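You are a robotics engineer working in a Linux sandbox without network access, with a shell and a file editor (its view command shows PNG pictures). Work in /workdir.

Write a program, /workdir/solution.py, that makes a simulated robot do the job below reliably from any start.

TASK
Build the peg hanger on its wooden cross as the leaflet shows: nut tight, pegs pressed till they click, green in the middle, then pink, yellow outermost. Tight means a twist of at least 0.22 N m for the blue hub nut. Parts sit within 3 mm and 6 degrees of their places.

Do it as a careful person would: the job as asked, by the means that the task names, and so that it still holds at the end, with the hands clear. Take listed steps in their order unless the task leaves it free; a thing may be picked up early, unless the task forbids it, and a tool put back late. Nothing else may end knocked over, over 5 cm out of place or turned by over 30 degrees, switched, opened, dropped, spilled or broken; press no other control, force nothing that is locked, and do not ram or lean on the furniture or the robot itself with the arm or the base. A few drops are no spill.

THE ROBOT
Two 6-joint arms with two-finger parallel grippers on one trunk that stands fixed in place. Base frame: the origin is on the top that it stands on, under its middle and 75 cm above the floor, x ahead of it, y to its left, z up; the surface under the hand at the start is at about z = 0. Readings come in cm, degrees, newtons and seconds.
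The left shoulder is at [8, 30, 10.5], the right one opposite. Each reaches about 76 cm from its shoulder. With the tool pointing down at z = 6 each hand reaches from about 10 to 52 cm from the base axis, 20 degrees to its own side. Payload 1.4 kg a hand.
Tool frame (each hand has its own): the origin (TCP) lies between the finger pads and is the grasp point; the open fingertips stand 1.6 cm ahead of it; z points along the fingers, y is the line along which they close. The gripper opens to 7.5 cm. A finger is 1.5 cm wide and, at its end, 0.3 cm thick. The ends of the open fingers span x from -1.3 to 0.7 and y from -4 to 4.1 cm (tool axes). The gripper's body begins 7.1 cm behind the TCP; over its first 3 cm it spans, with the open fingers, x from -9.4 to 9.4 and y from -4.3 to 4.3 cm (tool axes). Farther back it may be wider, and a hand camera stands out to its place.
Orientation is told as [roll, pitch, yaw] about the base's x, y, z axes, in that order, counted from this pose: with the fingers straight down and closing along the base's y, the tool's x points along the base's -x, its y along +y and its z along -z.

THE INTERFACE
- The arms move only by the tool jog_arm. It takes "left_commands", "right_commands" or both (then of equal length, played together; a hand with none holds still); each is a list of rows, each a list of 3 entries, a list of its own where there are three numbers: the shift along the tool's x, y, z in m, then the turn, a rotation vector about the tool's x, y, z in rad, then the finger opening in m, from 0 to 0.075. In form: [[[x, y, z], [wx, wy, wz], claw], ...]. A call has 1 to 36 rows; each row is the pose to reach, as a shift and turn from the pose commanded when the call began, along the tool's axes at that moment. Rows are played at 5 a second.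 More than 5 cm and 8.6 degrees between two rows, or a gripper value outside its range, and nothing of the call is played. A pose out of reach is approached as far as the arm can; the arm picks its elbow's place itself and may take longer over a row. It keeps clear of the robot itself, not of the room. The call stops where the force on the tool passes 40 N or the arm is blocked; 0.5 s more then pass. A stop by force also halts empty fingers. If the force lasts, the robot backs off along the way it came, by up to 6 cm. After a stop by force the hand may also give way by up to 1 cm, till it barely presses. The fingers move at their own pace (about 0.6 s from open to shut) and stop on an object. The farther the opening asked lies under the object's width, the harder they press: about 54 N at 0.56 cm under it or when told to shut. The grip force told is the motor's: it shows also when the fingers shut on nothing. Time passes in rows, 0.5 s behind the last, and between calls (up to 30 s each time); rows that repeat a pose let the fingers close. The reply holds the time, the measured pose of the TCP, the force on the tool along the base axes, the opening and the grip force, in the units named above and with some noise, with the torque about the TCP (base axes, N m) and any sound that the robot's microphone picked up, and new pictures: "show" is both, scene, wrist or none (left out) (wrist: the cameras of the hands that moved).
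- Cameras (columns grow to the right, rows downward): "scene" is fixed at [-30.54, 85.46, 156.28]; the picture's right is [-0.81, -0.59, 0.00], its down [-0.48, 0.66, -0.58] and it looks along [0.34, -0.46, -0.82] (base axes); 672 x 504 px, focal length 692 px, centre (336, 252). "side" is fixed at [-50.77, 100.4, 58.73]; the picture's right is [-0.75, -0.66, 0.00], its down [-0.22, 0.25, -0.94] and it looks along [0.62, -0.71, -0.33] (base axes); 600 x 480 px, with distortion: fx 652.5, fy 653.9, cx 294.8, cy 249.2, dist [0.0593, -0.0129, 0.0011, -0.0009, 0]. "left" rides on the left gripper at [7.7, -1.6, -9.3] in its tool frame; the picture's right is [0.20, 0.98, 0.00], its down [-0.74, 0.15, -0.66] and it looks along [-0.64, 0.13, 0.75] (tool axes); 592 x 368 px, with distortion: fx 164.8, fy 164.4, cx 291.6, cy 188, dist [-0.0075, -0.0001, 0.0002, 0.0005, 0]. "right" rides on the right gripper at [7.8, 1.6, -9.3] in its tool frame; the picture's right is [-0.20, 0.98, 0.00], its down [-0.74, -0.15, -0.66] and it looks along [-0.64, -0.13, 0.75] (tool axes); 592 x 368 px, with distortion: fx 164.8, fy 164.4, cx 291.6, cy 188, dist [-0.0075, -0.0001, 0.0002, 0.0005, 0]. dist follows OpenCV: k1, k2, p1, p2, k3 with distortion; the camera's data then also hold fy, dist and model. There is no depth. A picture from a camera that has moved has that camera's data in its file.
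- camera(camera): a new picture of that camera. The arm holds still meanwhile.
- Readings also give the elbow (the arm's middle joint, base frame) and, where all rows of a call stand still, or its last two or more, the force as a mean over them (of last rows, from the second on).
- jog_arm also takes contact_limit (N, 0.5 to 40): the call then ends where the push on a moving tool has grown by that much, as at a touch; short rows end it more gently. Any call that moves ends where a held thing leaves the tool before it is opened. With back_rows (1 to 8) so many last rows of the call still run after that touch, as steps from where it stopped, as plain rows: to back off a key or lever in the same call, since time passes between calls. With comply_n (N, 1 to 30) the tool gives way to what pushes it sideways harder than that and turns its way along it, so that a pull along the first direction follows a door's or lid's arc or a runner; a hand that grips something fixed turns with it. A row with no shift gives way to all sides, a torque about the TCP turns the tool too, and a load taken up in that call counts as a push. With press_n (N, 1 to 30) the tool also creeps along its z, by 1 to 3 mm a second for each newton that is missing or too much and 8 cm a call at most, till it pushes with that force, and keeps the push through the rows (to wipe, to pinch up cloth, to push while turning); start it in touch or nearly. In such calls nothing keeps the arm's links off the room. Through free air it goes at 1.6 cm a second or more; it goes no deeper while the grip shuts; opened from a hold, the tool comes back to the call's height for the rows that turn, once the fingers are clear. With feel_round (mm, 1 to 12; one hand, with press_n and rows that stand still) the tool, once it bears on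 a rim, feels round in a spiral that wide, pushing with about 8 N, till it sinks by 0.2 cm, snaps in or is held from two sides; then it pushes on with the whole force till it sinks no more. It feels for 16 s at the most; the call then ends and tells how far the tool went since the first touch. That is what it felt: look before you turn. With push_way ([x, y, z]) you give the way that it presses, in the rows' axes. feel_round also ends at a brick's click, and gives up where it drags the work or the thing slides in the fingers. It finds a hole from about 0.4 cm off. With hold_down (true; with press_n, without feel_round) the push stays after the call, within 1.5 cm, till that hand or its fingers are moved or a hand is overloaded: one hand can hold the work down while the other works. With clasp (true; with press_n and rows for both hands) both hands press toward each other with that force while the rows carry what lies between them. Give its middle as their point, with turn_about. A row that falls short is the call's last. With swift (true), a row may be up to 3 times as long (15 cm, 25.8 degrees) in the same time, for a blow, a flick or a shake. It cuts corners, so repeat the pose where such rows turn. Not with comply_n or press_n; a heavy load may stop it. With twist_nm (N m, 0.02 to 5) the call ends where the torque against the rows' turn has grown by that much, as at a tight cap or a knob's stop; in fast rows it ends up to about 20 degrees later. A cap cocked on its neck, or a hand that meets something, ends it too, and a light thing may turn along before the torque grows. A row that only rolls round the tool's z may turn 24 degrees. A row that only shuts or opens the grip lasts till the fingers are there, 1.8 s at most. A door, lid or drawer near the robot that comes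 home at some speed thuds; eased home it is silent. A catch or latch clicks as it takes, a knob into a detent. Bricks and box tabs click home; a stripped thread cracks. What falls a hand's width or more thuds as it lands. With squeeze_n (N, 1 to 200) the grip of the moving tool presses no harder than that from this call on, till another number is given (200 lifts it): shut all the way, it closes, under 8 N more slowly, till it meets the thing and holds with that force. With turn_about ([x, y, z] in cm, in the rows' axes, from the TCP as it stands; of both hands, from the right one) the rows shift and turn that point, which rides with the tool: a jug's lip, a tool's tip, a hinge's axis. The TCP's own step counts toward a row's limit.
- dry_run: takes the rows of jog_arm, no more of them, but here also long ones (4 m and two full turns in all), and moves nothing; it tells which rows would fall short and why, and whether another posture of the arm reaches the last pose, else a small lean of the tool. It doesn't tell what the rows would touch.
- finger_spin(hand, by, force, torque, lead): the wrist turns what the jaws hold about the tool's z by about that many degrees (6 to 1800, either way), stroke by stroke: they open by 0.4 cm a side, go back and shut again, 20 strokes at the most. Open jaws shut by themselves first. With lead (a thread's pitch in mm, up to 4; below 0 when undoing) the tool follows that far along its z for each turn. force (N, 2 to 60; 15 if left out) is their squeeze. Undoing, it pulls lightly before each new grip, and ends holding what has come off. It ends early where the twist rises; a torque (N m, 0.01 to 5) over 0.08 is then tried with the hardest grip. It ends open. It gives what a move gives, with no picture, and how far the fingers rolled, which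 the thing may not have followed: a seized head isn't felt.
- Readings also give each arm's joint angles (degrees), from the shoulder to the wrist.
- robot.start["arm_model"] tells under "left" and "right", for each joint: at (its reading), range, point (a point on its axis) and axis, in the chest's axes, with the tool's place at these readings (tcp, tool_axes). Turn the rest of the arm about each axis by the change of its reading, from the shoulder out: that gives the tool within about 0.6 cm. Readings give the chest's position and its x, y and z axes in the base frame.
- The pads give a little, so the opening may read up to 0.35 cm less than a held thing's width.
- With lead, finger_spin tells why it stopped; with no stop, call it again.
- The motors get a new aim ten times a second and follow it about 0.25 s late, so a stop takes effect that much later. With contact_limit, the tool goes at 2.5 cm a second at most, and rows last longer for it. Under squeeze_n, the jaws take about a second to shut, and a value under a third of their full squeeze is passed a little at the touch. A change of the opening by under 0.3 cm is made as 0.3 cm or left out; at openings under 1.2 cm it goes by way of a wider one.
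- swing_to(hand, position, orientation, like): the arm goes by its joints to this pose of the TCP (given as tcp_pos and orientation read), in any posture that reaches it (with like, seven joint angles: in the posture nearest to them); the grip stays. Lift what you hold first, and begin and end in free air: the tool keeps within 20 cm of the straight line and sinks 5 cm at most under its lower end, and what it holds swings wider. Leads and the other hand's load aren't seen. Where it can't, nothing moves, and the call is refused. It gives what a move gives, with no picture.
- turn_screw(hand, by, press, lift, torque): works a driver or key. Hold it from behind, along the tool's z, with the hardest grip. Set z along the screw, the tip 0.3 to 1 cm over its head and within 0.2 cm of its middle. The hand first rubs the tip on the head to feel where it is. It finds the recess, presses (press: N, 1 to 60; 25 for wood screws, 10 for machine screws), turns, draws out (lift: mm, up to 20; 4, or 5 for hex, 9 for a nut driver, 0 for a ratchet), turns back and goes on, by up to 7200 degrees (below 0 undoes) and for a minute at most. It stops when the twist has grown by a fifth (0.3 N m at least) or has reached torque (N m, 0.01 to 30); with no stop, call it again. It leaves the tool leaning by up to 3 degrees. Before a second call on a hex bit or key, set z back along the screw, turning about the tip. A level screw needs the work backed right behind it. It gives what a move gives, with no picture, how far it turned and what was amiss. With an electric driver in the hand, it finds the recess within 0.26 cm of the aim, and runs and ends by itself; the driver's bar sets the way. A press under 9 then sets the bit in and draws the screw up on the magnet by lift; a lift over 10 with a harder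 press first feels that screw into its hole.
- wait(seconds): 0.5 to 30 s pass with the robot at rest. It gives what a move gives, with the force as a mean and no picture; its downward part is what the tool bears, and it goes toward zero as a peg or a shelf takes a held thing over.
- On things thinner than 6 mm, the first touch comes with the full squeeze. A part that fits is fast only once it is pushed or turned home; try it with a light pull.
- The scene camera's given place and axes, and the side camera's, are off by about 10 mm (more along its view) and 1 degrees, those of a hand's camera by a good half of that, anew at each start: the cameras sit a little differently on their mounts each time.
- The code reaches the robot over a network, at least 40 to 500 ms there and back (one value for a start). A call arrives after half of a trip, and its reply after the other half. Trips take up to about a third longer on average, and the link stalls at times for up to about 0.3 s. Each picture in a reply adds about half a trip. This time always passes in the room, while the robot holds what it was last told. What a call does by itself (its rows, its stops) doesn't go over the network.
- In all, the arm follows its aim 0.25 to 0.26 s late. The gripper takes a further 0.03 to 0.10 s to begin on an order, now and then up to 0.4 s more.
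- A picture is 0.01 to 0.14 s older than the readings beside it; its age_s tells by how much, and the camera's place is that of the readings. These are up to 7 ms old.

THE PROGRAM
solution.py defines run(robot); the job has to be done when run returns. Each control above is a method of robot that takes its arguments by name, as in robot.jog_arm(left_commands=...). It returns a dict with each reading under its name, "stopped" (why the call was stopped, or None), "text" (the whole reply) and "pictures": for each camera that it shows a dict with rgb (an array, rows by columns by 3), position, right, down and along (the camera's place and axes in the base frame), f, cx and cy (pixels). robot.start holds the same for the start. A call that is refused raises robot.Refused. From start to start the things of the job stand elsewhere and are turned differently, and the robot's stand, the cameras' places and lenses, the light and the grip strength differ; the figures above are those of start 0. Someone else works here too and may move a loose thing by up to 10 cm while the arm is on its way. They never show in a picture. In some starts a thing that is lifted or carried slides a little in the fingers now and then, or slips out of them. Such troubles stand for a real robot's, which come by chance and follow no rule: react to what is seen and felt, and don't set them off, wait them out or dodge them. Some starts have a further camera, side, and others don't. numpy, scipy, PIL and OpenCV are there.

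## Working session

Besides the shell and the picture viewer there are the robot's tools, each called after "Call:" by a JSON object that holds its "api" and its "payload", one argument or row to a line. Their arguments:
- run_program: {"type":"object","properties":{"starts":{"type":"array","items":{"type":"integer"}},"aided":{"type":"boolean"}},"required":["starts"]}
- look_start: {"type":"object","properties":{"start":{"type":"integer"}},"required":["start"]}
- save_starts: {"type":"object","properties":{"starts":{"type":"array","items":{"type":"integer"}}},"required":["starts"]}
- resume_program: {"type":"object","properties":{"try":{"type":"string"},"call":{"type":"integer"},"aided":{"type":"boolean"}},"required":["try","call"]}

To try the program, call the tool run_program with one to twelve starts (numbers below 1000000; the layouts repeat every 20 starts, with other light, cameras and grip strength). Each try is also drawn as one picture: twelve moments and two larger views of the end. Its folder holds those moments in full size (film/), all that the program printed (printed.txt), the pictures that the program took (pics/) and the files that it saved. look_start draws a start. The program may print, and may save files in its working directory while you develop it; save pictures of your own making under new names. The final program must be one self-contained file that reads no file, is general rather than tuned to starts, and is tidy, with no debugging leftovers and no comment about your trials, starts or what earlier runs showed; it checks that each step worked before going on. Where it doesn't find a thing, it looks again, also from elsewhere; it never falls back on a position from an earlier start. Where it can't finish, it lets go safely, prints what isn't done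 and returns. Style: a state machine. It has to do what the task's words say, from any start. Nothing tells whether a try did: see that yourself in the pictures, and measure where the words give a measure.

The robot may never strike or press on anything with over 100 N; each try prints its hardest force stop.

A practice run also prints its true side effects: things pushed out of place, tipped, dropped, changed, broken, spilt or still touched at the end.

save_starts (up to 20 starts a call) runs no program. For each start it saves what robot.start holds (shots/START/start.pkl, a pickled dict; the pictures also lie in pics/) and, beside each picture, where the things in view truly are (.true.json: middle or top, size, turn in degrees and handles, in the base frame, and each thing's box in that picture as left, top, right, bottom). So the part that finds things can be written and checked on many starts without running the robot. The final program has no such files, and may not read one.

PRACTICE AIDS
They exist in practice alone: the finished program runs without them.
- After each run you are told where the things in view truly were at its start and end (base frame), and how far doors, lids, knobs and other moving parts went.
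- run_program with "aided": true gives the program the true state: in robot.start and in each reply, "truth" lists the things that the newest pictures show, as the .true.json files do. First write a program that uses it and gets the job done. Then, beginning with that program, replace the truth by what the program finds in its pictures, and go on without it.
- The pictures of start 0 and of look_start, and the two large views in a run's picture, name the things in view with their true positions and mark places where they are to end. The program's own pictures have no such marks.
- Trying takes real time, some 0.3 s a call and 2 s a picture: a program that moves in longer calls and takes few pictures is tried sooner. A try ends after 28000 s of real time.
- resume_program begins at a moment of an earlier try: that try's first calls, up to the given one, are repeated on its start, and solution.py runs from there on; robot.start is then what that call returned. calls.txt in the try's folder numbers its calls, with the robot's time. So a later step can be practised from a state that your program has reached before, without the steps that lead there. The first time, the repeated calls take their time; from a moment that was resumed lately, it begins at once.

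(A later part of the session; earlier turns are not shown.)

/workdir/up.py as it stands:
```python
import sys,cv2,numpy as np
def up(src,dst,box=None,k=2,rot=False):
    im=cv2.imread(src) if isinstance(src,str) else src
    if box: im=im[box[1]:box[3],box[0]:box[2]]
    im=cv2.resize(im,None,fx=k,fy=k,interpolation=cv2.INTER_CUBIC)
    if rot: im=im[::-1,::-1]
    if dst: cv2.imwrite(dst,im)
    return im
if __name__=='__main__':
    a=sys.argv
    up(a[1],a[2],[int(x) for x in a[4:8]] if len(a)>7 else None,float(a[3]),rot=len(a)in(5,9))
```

View /workdir/v/left.png

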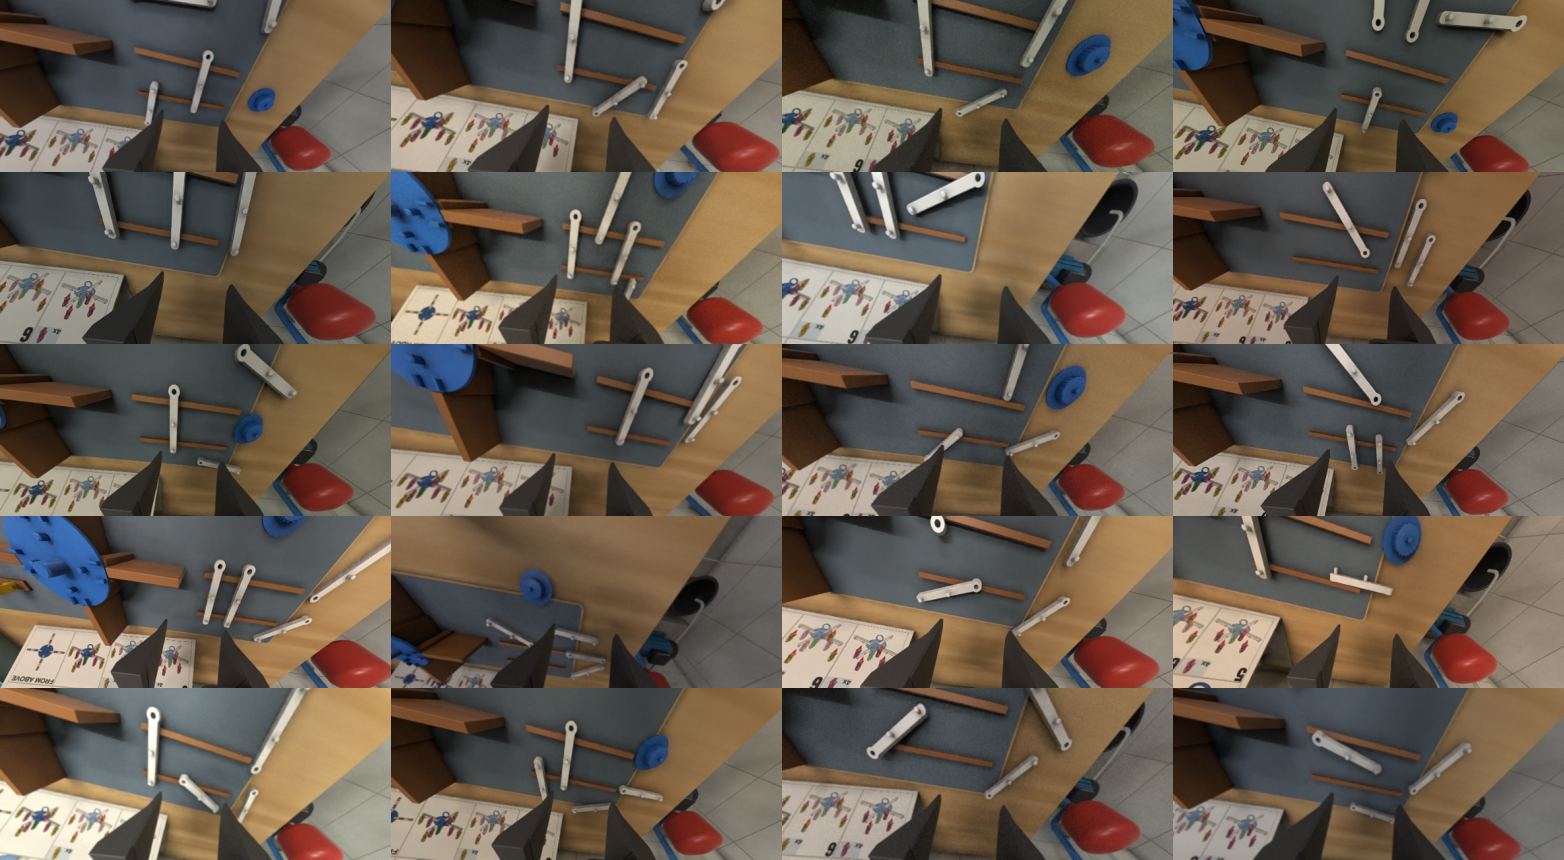

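View /workdir/v/right.png

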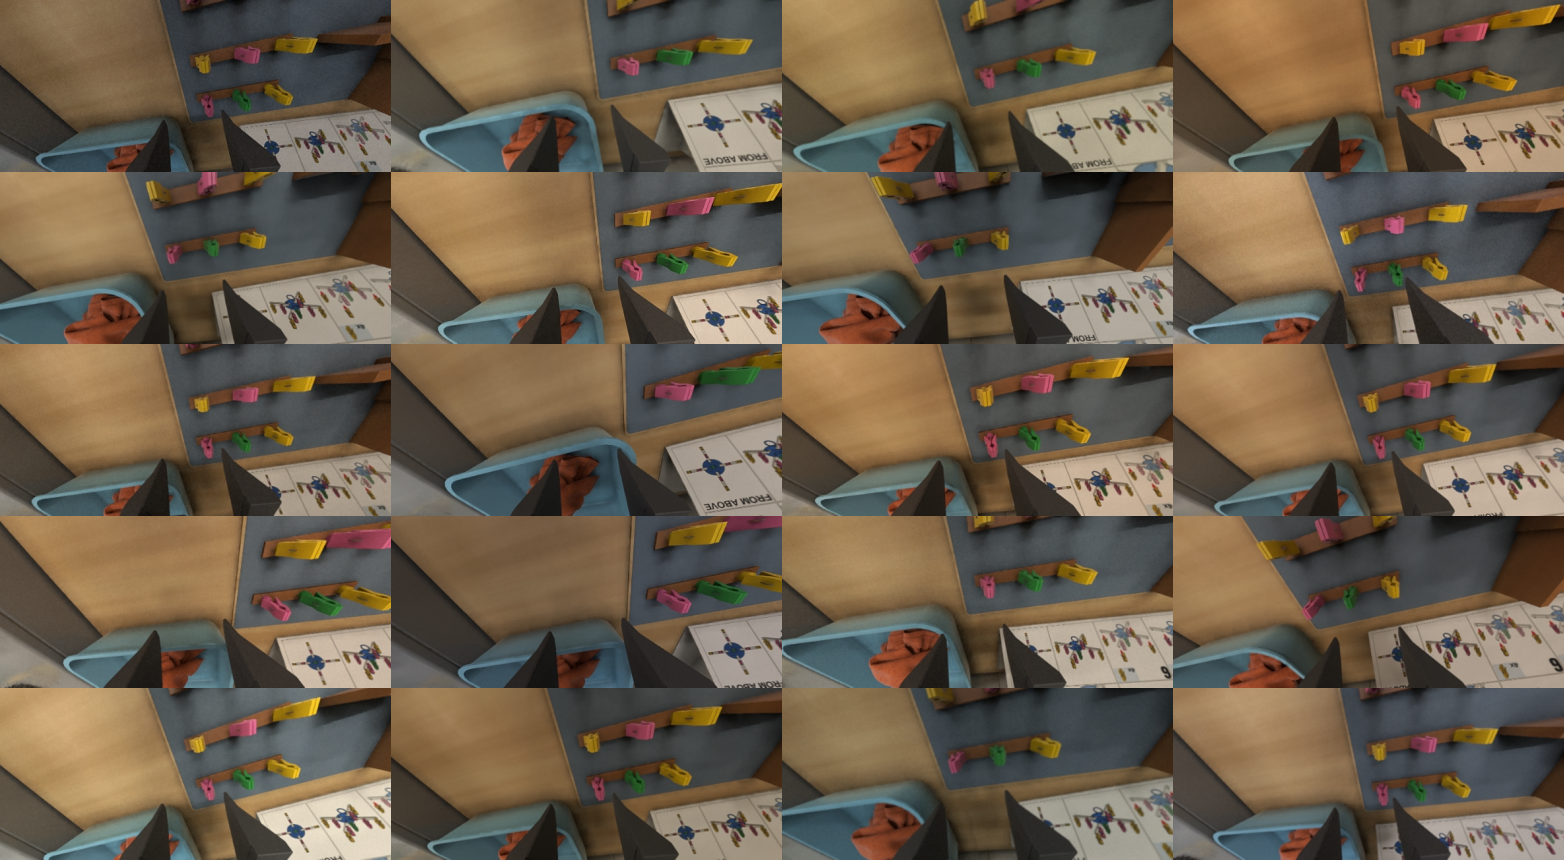

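```bash
cd /workdir
cat > dev/kin.py <<'E'
import numpy as np
from scipy.spatial.transform import Rotation as Rot
R0=np.diag([-1.,1.,-1.])
def ori(rpy): return Rot.from_euler('xyz',rpy,degrees=True).as_matrix()@R0
BASE={'left':np.array([6.,30.,10.5]),'right':np.array([6.,-30.,10.5])}
L1,L2,OFF2,L3,L4,CR=26.4,24.5,6.0,7.39,16.64,4.41
def ik(side,p,R):
    W=p-L4*R[:,2]-CR*R[:,0]-BASE[side]
    az=np.arctan2(W[1],W[0]); e=np.array([np.cos(az),np.sin(az),0]); l=np.array([-e[1],e[0],0]); up=np.array([0,0,1.])
    z=R[:,2]; j5=np.arcsin(z@l); phi=np.arctan2(z@e,z[2])%(2*np.pi)
    r=np.hypot(W[0],W[1])-2-L3*np.sin(phi); h=W[2]-L3*np.cos(phi)
    Lf=np.hypot(L2,OFF2); c=(r*r+h*h-L1*L1-Lf*Lf)/(2*L1*Lf)
    if abs(c)>1: return None
    b=np.arccos(c); j2=np.arctan2(r,h)-np.arctan2(Lf*np.sin(b),L1+Lf*np.cos(b)); j3=b+np.arctan2(OFF2,L2); j4=phi-j2-j3
    x0=np.cos(phi)*e-np.sin(phi)*up; y0=np.cross(z,x0)
    j6=np.arctan2(R[:,0]@y0,R[:,0]@x0)
    return np.degrees([az,j2,j3,j4,j5,j6])
E
python3 - <<'E'
import sys; sys.path.insert(0,'dev')
from kin import *
import pickle
np.set_printoptions(precision=2,suppress=True,linewidth=200)
for s in [0,13,9]:
    d=pickle.load(open(f'shots/{s}/start.pkl','rb'))
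    for side in ['left','right']:
        print(ik(side,np.array(d[side+'_tcp_pos']),ori(d[side+'_orientation'])),d[side+'_joint angles'])
print(ik('right',np.array([38.27, -26.9, 15.19]),ori([0.2, 1.4, 0.1])),[4.7, 23.6, 0.0, 70.2, 87.7, 89.7, 4.6])
print(ik('right',np.array([41.21, 8.37, 16.95]),ori([-0.5, -38.4, 0.2])))
# max z for vertical tool
for rel in [0,45,90,115]:
    out=[]
    for r in [20,25,30,35,38,41,44,47,50]:
        zs=[z for z in np.arange(0,25,0.25) if (q:=ik('left',np.array([6+r,30,z]),ori([0,0,rel]))) is not None and q[3]<88]
        out.append(max(zs) if zs else -1)
    print(rel,np.array(out))
E
```

```text
[-0.39 25.19 75.63 79.98 -0.21 -0.39] [0.4, 25.2, 0.0, 75.6, 80.0, 89.8, 0.4]
[ 0.41 25.83 73.67 82.    0.21  0.4 ] [0.4, 25.9, 0.0, 73.6, 82.0, 89.8, 0.4]
[ 48.14   3.98 102.64  73.42   0.5   48.14] [-48.1, 4.0, 0.0, 102.7, 73.4, 90.5, -48.1]
[ 0.38 25.98 73.51 82.1   0.31  0.38] [0.4, 25.9, 0.0, 73.6, 82.1, 89.7, 0.4]
[-0.42 25.25 78.38 77.17 -0.21 -0.42] [0.4, 25.2, 0.0, 78.5, 77.1, 89.7, 0.4]
[ 0.43 25.9  73.64 81.86  0.3   0.03] [0.4, 25.9, 0.0, 73.7, 81.9, 89.7, 0.1]
[ 4.7  23.56 70.14 87.68  0.31  4.6 ] [4.7, 23.6, 0.0, 70.2, 87.7, 89.7, 4.6]
[ 53.65  53.31  19.    82.84 -30.27  46.8 ]
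0 [17.75 17.75 16.75 14.5  12.75 10.    6.5   0.75 -1.  ]
45 [17.75 17.75 17.   15.25 13.5  11.25  8.    3.5  -1.  ]
90 [17.25 17.75 17.75 16.5  15.25 13.5  11.25  8.    3.5 ]
115 [16.5  17.75 17.75 17.   16.   14.75 12.75 10.25  6.75]
```

```bash
cd /workdir; cat > dev/log.py <<'E'
class _Log:
    """development only: records every call and reply"""
    def __init__(s,robot):
        s._r=robot; s.start=robot.start; s.Refused=robot.Refused; s.n=0
        import pickle; s._p=pickle; s._f=open('log.pkl','wb'); s._p.dump(('start',{},robot.start),s._f)
    def note(s,kind,data):
        s._p.dump((kind,data,None),s._f); s._f.flush()
    def __getattr__(s,name):
        f=getattr(s._r,name)
        def call(**kw):
            r=f(**kw); s.n+=1
            s._p.dump((name,kw,r),s._f); s._f.flush()
            return r
        return call
E
cat > dev/x1.py <<'E'
def lean(side,p,yaw,tilt=0,auto=True,az=None):
    p=np.array(p,float)
    if az is None:
        d=p-BASE[side]; az=np.degrees(np.arctan2(d[1],d[0]))
    ax=np.array([np.sin(np.radians(az)),-np.cos(np.radians(az)),0])
    for t in np.arange(tilt,85,1.0):
        R=Rot.from_rotvec(ax*np.radians(t)).as_matrix()@ori([0,0,yaw])
        q=ik(side,p,R)
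        if not auto or (q is not None and q[3]<85): return p,R
    raise Exception('no reach')
class H:
    def __init__(s,robot,side):
        s.r=robot; s.side=side; s.last=robot.start; s.w=0.075
    def pose(s):
        return np.array(s.last[s.side+'_tcp_pos']), ori(s.last[s.side+'_orientation'])
    def rows(s,rows,show='none',**kw):
        s.last=s.r.jog_arm(**{s.side+'_commands':rows},show=show,**kw); return s.last
    def go(s,p,Rb,w=None,step=3.0,show='none',hold=0,**kw):
        if w is not None: s.w=w
        p0,Ra=s.pose()
        d=Ra.T@(np.array(p)-p0); rv=Rot.from_matrix(Ra.T@Rb).as_rotvec()
        n=max(1,int(np.ceil(max(np.linalg.norm(d)/step,np.degrees(np.linalg.norm(rv))/7))))
        rows=[[list(d*k/n/100),list(rv*k/n),s.w] for k in range(1,n+1)]
        rows+=[rows[-1]]*hold
        s.rows(rows,show,**kw)
        e=s.pose()[0]-p
        print(s.side,'go',np.round(p,1),'err',e.round(2),np.degrees(Rot.from_matrix(s.pose()[1]@Rb.T).as_rotvec()).round(1),s.last[s.side+'_contact_force'],s.last['stopped'],s.last['time'],'SHORT' if 'out of reach' in s.last['text'] else '')
        return s.last
    def to(s,p,yaw,tilt=0,az=None,**kw):
        return s.go(*lean(s.side,p,yaw,tilt,az=az),**kw)
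E
cat dev/kin.py dev/log.py dev/x1.py > solution.py; cat >> solution.py <<'E'
def run(robot):
    robot=_Log(robot)
    L=H(robot,'left'); R=H(robot,'right')
    k=dict(show='wrist',hold=2)
    R.to([30,-35,14],0,**k)
    for w in [0.075,0.05,0.03,0.012,0.0]:
        R.to([30,-35,14],0,w=w,show='wrist',hold=5)
        L.to([39,30,12],0,w=w,show='wrist',hold=5)
    L.w=R.w=0.075
    L.to([30,30,15],0,**k)
    L.to([30,30,15],-60,**k)
    L.to([30,30,15],60,**k)
    L.to([38,38,10],0,**k)
    L.to([33,18,15],-30,**k)
    L.to([36,4,14],-40,**k)
    L.to([38,4,13],0,**k)
    L.to([35,2,13],-90,**k)
    L.to([33,-2,13],-90,**k)
    L.to([30,2,13],-140,**k)
    L.to([30,8,14],-90,**k)
    L.to([28,4,14],0,**k)
    L.to([28,4,14],50,**k)
    L.to([24,12,12],-40,25,**k)
    L.to([22,24,8],-60,30,**k)
    L.to([22,30,15],-60,10,**k)
    R.to([30,-25,14],0,**k)
    R.to([30,-25,14],90,**k)
    R.to([30,-25,14],-70,**k)
    R.to([39,-21,10.5],0,**k)
    R.to([33,-10,14],40,**k)
    R.to([36,4,14],45,**k)
    R.to([35,6,14],90,**k)
    R.to([38,4,14],0,**k)
    R.to([30,-4,14],120,**k)
    R.to([20,-10,10],30,30,**k)
    R.to([22,-25,10],0,30,**k)
    # grippers look at one another
    R.to([22,-8,16],90,40,az=90,**k)
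    L.to([20,8,12],0,w=0.075,**k); robot.camera(camera='right')
    L.to([20,8,12],-90,w=0.075,**k); robot.camera(camera='right')
    L.to([20,8,12],-90,w=0.012,show='wrist',hold=5); robot.camera(camera='right')
    L.to([20,8,12],0,w=0.012,**k); robot.camera(camera='right')
    L.to([20,8,12],55,w=0.012,**k); robot.camera(camera='right')
    robot.camera(camera='side');robot.camera(camera='scene')
    L.to([30,25,12],0,w=0.075,hold=3)
    # small steps
    for ax in range(3):
        for sg in [1,1,1,1,1,1,-1,-1,-1,-1,-1,-1,-1,-1]:
            d=[0,0,0]; d[ax]=0.001*sg
            p=L.pose()[0]; r=L.rows([[d,[0,0,0],L.w]]); print('step',ax,sg,(L.pose()[0]-p).round(2),r['left_orientation'],r['left_contact_force'])
    print(r['text'])
E
```

```text
(no output)
```

Call:
{"api": "run_program", "payload": {
  "starts": [0],
  "aided": true
}}

```text
start 0: the program ran to its end; ended at 168 s after 94 calls; force stops 0; side effects: none; picture: runs/003_start0/film.png
truly, at the start (base frame, cm): white hanger arm middle [23.5, 37.0, 1.8], turned 17.0 degrees; white hanger arm middle [44.4, 22.4, 2.4], turned 170.0 degrees; white hanger arm middle [38.2, 31.0, 2.7], turned 0.0 degrees; white hanger arm middle [28.2, 24.8, 1.8], turned 97.0 degrees; blue hub nut middle [39.2, 45.8, 1.5], turned -36.0 degrees; green hanger peg middle [41.5, -21.0, 4.5], turned -90.0 degrees; pink hanger peg middle [27.5, -15.0, 4.5], turned -90.0 degrees; pink hanger peg middle [27.5, -27.0, 4.5], turned -90.0 degrees; pink hanger peg middle [34.5, -21.0, 4.5], turned -90.0 degrees; pink hanger peg middle [41.5, -27.0, 4.5], turned -90.0 degrees; yellow hanger peg middle [27.5, -21.0, 4.5], turned -90.0 degrees; yellow hanger peg middle [34.5, -15.0, 4.5], turned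 -90.0 degrees; yellow hanger peg middle [34.5, -27.0, 4.5], turned -90.0 degrees; yellow hanger peg middle [41.5, -15.0, 4.5], turned -90.0 degrees; blue hanger hub middle [35.0, 4.0, 5.9], turned -90.0 degrees; pale blue wash basin middle [58.0, -48.7, 5.0], turned -90.0 degrees
truly, at the end (base frame, cm): white hanger arm middle [23.5, 37.0, 1.8], turned 17.0 degrees; white hanger arm middle [44.4, 22.4, 2.4], turned 170.0 degrees; white hanger arm middle [38.2, 31.0, 2.7], turned 0.0 degrees; white hanger arm middle [28.2, 24.8, 1.8], turned 97.0 degrees; blue hub nut middle [39.2, 45.8, 1.5], turned -36.0 degrees; green hanger peg middle [41.5, -21.0, 4.5], turned -90.0 degrees; pink hanger peg middle [27.5, -15.0, 4.5], turned -90.0 degrees; pink hanger peg middle [27.5, -27.0, 4.5], turned -90.0 degrees; pink hanger peg middle [34.5, -21.0, 4.5], turned -90.0 degrees; pink hanger peg middle [41.5, -27.0, 4.5], turned -90.0 degrees; yellow hanger peg middle [27.5, -21.0, 4.5], turned -90.0 degrees; yellow hanger peg middle [34.5, -15.0, 4.5], turned -90.0 degrees; yellow hanger peg middle [34.5, -27.0, 4.5], turned -90.0 degrees; yellow hanger peg middle [41.5, -15.0, 4.5], turned -90.0 degrees; blue hanger hub middle [35.0, 4.0, 5.9], turned -90.0 degrees; peg hanger board middle [35.0, 4.0, 4.1], turned -90.0 degrees
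.8]
step 1 1 [0.04 0.11 0.  ] [0.1, 0.0, 0.5] [-0.6, 0.4, 0.5]
step 1 1 [0.01 0.11 0.02] [0.1, 0.0, 0.6] [-1.1, 0.3, -0.3]
step 1 1 [-0.01  0.07  0.01] [0.1, 0.0, 0.6] [-0.7, -0.1, -1.2]
step 1 1 [ 0.05  0.09 -0.01] [0.1, 0.0, 0.6] [0.6, -0.8, 0.0]
step 1 1 [0.03 0.1  0.  ] [0.1, 0.0, 0.6] [-0.6, -1.0, -0.3]
step 1 1 [0.   0.07 0.02] [0.1, 0.0, 0.6] [1.5, -0.2, -0.8]
step 1 -1 [-0.01 -0.03  0.  ] [0.1, 0.0, 0.5] [0.1, -0.8, 1.0]
step 1 -1 [ 0.   -0.05 -0.02] [0.1, 0.0, 0.4] [-1.0, 1.0, -1.4]
step 1 -1 [-0.02 -0.06  0.03] [0.1, 0.0, 0.5] [-0.8, 0.2, -0.5]
step 1 -1 [-0.01 -0.11 -0.03] [0.1, 0.0, 0.5] [-0.6, 0.7, 0.9]
step 1 -1 [0. 0. 0.] [0.1, 0.0, 0.5] [-0.6, 0.3, -0.2]
step 1 -1 [ 0.01 -0.13  0.  ] [0.1, 0.0, 0.5] [-0.7, 0.4, -0.8]
step 1 -1 [ 0.02 -0.07 -0.02] [0.1, 0.1, 0.5] [-1.7, 0.1, -1.1]
step 1 -1 [ 0.06 -0.17  0.08] [0.1, 0.0, 0.5] [-0.8, 1.4, -0.9]
step 2 1 [ 0.03  0.   -0.01] [0.1, -0.1, 0.5] [-1.0, -0.2, -0.4]
step 2 1 [ 0.04  0.01 -0.02] [0.1, -0.2, 0.5] [0.4, -0.2, -0.2]
step 2 1 [-0.08 -0.03 -0.17] [0.1, -0.1, 0.5] [-0.1, 0.0, 0.7]
step 2 1 [-0.01  0.    0.  ] [0.1, 0.0, 0.5] [0.7, 0.5, 0.4]
step 2 1 [ 0.06 -0.04 -0.2 ] [0.1, -0.1, 0.5] [2.6, 0.6, 0.6]
step 2 1 [ 0.05 -0.01 -0.05] [0.1, -0.1, 0.5] [1.0, 0.6, 2.0]
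step 2 -1 [-0.02  0.02  0.  ] [0.1, -0.1, 0.5] [-0.3, 0.7, 0.8]
step 2 -1 [-0.02  0.01  0.01] [0.1, -0.1, 0.5] [-0.4, 0.3, -0.1]
step 2 -1 [0.01 0.   0.  ] [0.1, -0.1, 0.5] [-0.1, 0.1, 0.3]
step 2 -1 [-0.06  0.03  0.02] [0.1, 0.1, 0.6] [-0.4, -0.4, -0.4]
step 2 -1 [0.04 0.05 0.19] [0.1, 0.1, 0.6] [-2.8, 0.9, -1.3]
step 2 -1 [-0.01 -0.03  0.08] [0.1, 0.1, 0.6] [-1.0, 0.2, -0.8]
step 2 -1 [ 0.01  0.   -0.01] [0.1, 0.1, 0.6] [-0.5, -0.1, -0.7]
step 2 -1 [-0.05 -0.04  0.18] [0.1, 0.1, 0.5] [-1.0, 0.5, -0.9]
time: 167.6
left_tcp_pos: [29.99, 25.09, 12.02]
left_orientation: [0.1, 0.1, 0.5]
left_contact_force: [-1.0, 0.5, -0.9]
left_torque: [0.01, -0.01, -0.03]
left_width: 7.48
left_gripper_force: 0.0
left_joint angles: [9.8, 3.6, 0.0, 102.0, 74.5, 90.1, 10.3]
left_elbow: [9.6, 29.4, 36.92]
right_tcp_pos: [22.09, -7.89, 15.91]
right_orientation: [0.6, -40.1, 89.4]
right_contact_force: [-0.1, -0.1, -0.3]
right_torque: [0.02, -0.05, -0.03]
right_width: 7.48
right_gripper_force: 0.2
right_joint angles: [42.4, -19.5, 0.0, 117.6, 52.6, 61.4, -39.6]
right_elbow: [1.0, -34.61, 35.41]
left joints allow a turn about the tool's z of: [130.0, -110.0]
chest position: [0.01, -0.01, 10.51]
chest axes: [[1.0, 0.0, 0.0], [0.0, 1.0, 0.0], [0.0, 0.0, 1.0]]
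```

```bash
cd /workdir; ls runs/003_start0; grep -v '^step' runs/003_start0/printed.txt | head -48 | cut -c1-130
cat > dev/lg.py <<'E'
import pickle,glob
def load(run):
    if isinstance(run,int): run=glob.glob('/workdir/runs/%03d_*'%run)[0]
    f=open(run+'/log.pkl','rb'); out=[]
    while True:
        try: out.append(pickle.load(f))
        except Exception: break
    return out
def shots(log,cams=('left','right')):
    """(call index, cam, picture, last readings)"""
    out=[]; rd=None; n=-1
    for name,kw,r in log:
        if r is None: continue
        n+=1
        if 'left_tcp_pos' in r: rd=r
        for c,p in (r.get('pictures') or {}).items():
            if c in cams: out.append((n,c,p,rd))
    return out
E
python3 - <<'E'
import sys; sys.path.insert(0,'dev')
import lg,cv2,numpy as np
S=lg.shots(lg.load(3))
print([(i,n,c) for i,(n,c,p,r) in enumerate(S)])
a=[s[2]['rgb'][::-1,::-1,::-1] for s in S if s[1]=='right'][-5:]+[S[-2][2]['rgb'][::-1,::-1,::-1]]
cv2.imwrite('v/a.png',cv2.convertScaleAbs(cv2.resize(np.vstack([np.hstack(a[i:i+2]) for i in (0,2,4)]),None,fx=1.4,fy=1.4,interpolation=cv2.INTER_CUBIC),alpha=1.6))
E
```

```text
calls.txt
film
film.png
log.pkl
pics
printed.txt
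solution.py
right go [ 30. -35.  14.] err [ 0.09  0.22 -0.17] [ 0.1  0.2 -0.1] [0.9, -1.1, 0.4] None 1.9 
right go [ 30. -35.  14.] err [-0.02 -0.01 -0.12] [ 0.1  0.3 -0.1] [0.2, 0.3, 0.4] None 3.9 
left go [39. 30. 12.] err [ 0.03 -0.07 -0.19] [-0.1  0.4  0. ] [2.8, -0.6, 0.8] None 6.0 
right go [ 30. -35.  14.] err [-0.05 -0.07  0.01] [-0.  -0.1 -0.1] [0.2, 0.6, -0.6] None 8.0 
left go [39. 30. 12.] err [-0.05  0.01  0.01] [-0.  -0.1 -0.1] [1.0, -0.6, -0.8] None 10.1 
right go [ 30. -35.  14.] err [-0.03 -0.08  0.03] [-0.2 -0.1  0.2] [0.1, -0.1, -1.1] None 12.2 
left go [39. 30. 12.] err [-0.08  0.04  0.01] [0.1 0.  0. ] [-1.3, -0.4, -0.2] None 14.3 
right go [ 30. -35.  14.] err [ 0.   -0.05  0.06] [ 0.  -0.2  0.1] [-0.8, -0.1, -1.7] None 16.3 
left go [39. 30. 12.] err [0.05 0.   0.18] [ 0.2 -0.3 -0.1] [-1.2, 0.2, -1.0] None 18.4 
right go [ 30. -35.  14.] err [ 0.02 -0.01  0.08] [ 0.  -0.2  0.2] [-0.8, 0.5, 0.5] None 20.4 
left go [39. 30. 12.] err [0.1  0.01 0.14] [ 0.  -0.4  0. ] [-0.1, -0.6, 0.6] None 22.4 
left go [30. 30. 15.] err [ 0.    0.03 -0.11] [-0.1  0.2  0. ] [0.9, -0.1, 0.7] None 24.5 
left go [30. 30. 15.] err [ 0.09  0.   -0.08] [-0.   0.2  0.5] [1.0, -0.1, 0.9] None 27.5 
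left go [30. 30. 15.] err [-0.02 -0.11  0.08] [-0.   0.1 -0.7] [0.2, -0.9, 0.8] None 32.4 
left go [38. 38. 10.] err [-0.15 -0.01  0.13] [ 0.  -0.2  0.4] [1.0, 0.8, 0.2] None 35.4 
left go [33. 18. 15.] err [-0.01  0.08 -0.1 ] [-0.2 -0.1  0.1] [1.6, -1.2, 1.5] None 38.3 
left go [36.  4. 14.] err [0.02 0.37 0.03] [-0.3 -0.   0.1] [-1.7, 1.6, -1.1] None 40.5 
left go [38.  4. 13.] err [-0.19 -0.42  0.06] [ 0.5 -0.  -0.5] [0.6, -1.4, 1.0] None 43.0 
left go [35.  2. 13.] err [ 0.22  0.19 -0.34] [0.2 0.6 0.8] [1.3, -2.0, 1.3] None 46.9 
left go [33. -2. 13.] err [-0.17 -0.03  0.09] [-0.2 -0.2 -0.6] [0.1, -0.8, 0.6] None 48.5 
left go [30.  2. 13.] err [ 0.16  0.   -0.05] [0.2 0.1 0.4] [0.4, -0.4, 0.2] None 51.4 
left go [30.  8. 14.] err [-0.03 -0.29 -0.06] [ 0.   0.  -0.6] [0.4, -2.0, 1.1] None 54.2 
left go [28.  4. 14.] err [0.13 0.06 0.11] [ 0.   0.1 -0.4] [0.9, -1.4, 0.5] None 58.1 
left go [28.  4. 14.] err [-0.14  0.17 -0.11] [-0.1  0.1  0.3] [1.1, -1.3, 0.7] None 61.0 
left go [24. 12. 12.] err [-0.02 -0.08  0.21] [ 0.3 -0.4  0.7] [-0.4, -0.3, 1.7] None 65.0 
left go [22. 24.  8.] err [ 0.47 -3.49  1.15] [-4.4  4.3  4.3] [0.0, -1.0, 2.1] None 66.7 SHORT
left go [22. 30. 15.] err [ 0.08 -0.13 -0.26] [-0.1 -0.4 -0.1] [-0.8, -0.4, 0.0] None 68.7 
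right go [ 30. -25.  14.] err [-0.04 -0.13  0.05] [0.1 0.2 0.1] [-1.0, -0.1, -0.8] None 70.8 
right go [ 30. -25.  14.] err [0.21 0.13 0.01] [-0.1  0.  -0.6] [2.4, -0.1, 0.5] None 74.6 
right go [ 30. -25.  14.] err [ 0.04  0.05 -0.06] [-0.1 -0.   0.7] [1.2, -0.2, 0.1] None 80.5 
right go [ 39.  -21.   10.5] err [-0.17 -0.21  0.12] [ 0.1 -0.2 -1. ] [-2.1, 0.1, 0.2] None 83.7 
right go [ 33. -10.  14.] err [-0.13 -0.06 -0.03] [0.4 0.  0.4] [-2.5, -2.9, -1.7] None 86.2 
right go [36.  4. 14.] err [0.09 0.15 0.32] [ 0.1 -0.1  0.3] [0.2, 1.3, 0.3] None 88.6 
right go [35.  6. 14.] err [-0.14 -0.12 -0.87] [-0.8  0.7 -0.4] [1.5, 2.5, 0.8] None 91.2 
right go [38.  4. 14.] err [-0.03  0.21  0.24] [ 0.1 -0.6  1. ] [1.5, 1.9, 1.0] None 95.0 
right go [30. -4. 14.] err [ 0.07 -0.04  0.15] [ 0.3  0.4 -1.2] [1.8, 1.1, 1.1] None 99.9 
right go [ 20. -10.  10.] err [ 0.08 -0.11  0.1 ] [ 0.1 -0.   0.8] [1.8, 0.3, 0.4] None 103.9 
right go [ 22. -25.  10.] err [-0.12 -0.07  0.09] [-0.3 -0.9 -0.4] [0.8, 1.0, 0.3] None 106.3 
right go [22. -8. 16.] err [ 0.04  0.01 -0.18] [ 0.   0.5 -0.5] [-0.7, -0.1, -1.5] None 110.3 
left go [20.  8. 12.] err [0.11 0.54 0.18] [0.3 0.1 0.1] [-1.1, 1.9, -0.4] None 113.3 
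left go [20.  8. 12.] err [-0.02  0.09  0.12] [ 0.1  0.  41.2] [-0.3, 0.4, 1.0] None 116.1 SHORT
left go [20.  8. 12.] err [-0.02  0.07  0.13] [ 0.1  0.  40.9] [0.7, 1.5, -0.9] None 117.6 SHORT
left go [20.  8. 12.] err [ 0.   -0.23 -0.07] [ 0.   0.  -0.6] [-0.8, -0.2, -0.2] None 120.8 
left go [20.  8. 12.] err [ 0.09 -0.15  0.03] [-0.1 -0.1 -0.1] [1.1, -1.7, 0.2] None 124.0 
left go [30. 25. 12.] err [-0.36  0.18 -0.04] [0.1 0.  0.5] [-0.8, 0.4, -0.5] None 128.0 
time: 167.6
left_tcp_pos: [29.99, 25.09, 12.02]
left_orientation: [0.1, 0.1, 0.5]
[(0, 0, 'right'), (1, 0, 'left'), (2, 1, 'right'), (3, 2, 'right'), (4, 3, 'left'), (5, 4, 'right'), (6, 5, 'left'), (7, 6, 'right'), (8, 7, 'left'), (9, 8, 'right'), (10, 9, 'left'), (11, 10, 'right'), (12, 11, 'left'), (13, 12, 'left'), (14, 13, 'left'), (15, 14, 'left'), (16, 15, 'left'), (17, 16, 'left'), (18, 17, 'left'), (19, 18, 'left'), (20, 19, 'left'), (21, 20, 'left'), (22, 21, 'left'), (23, 22, 'left'), (24, 23, 'left'), (25, 24, 'left'), (26, 25, 'left'), (27, 26, 'left'), (28, 27, 'left'), (29, 28, 'right'), (30, 29, 'right'), (31, 30, 'right'), (32, 31, 'right'), (33, 32, 'right'), (34, 33, 'right'), (35, 34, 'right'), (36, 35, 'right'), (37, 36, 'right'), (38, 37, 'right'), (39, 38, 'right'), (40, 39, 'right'), (41, 40, 'left'), (42, 41, 'right'), (43, 42, 'left'), (44, 43, 'right'), (45, 44, 'left'), (46, 45, 'right'), (47, 46, 'left'), (48, 47, 'right'), (49, 48, 'left'), (50, 49, 'right')]
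```

View /workdir/v/a.png

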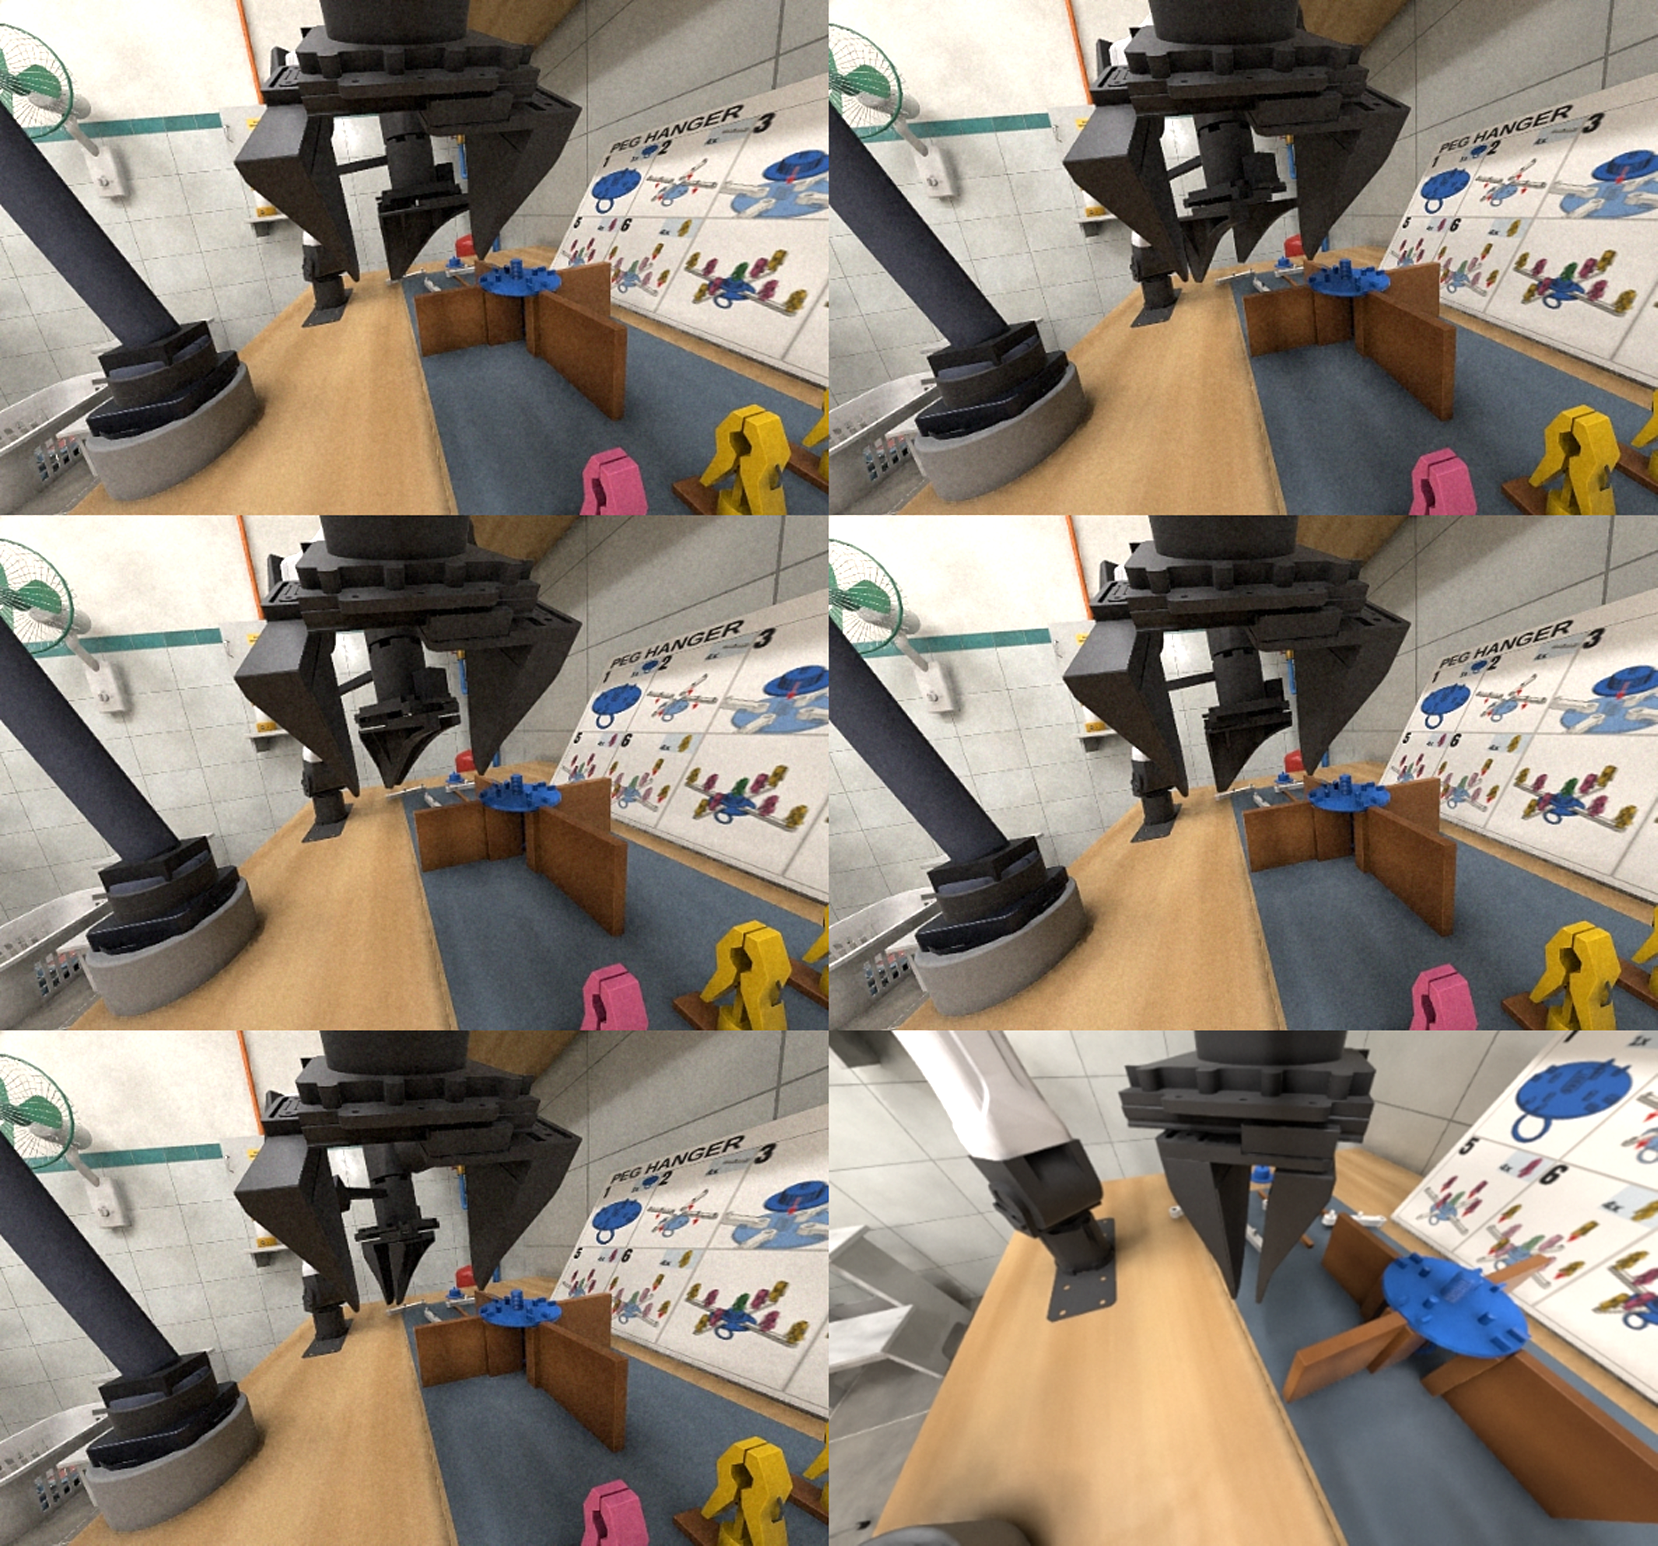

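```bash
cd /workdir; python3 - <<'E'
import sys; sys.path.insert(0,'dev')
import lg,cv2,numpy as np
from up import up
S=lg.shots(lg.load(3))
def g(i): return np.ascontiguousarray(S[i][2]['rgb'][::-1,::-1,::-1])
a=[g(i)[150:368,100:492] for i in (18,19,20,21,35,39)]
cv2.imwrite('v/a.png',cv2.convertScaleAbs(cv2.resize(np.vstack([np.hstack(a[i:i+2]) for i in (0,2,4)]),None,fx=2,fy=2,interpolation=cv2.INTER_CUBIC),alpha=1.4))
E
```

```text
(no output)
```

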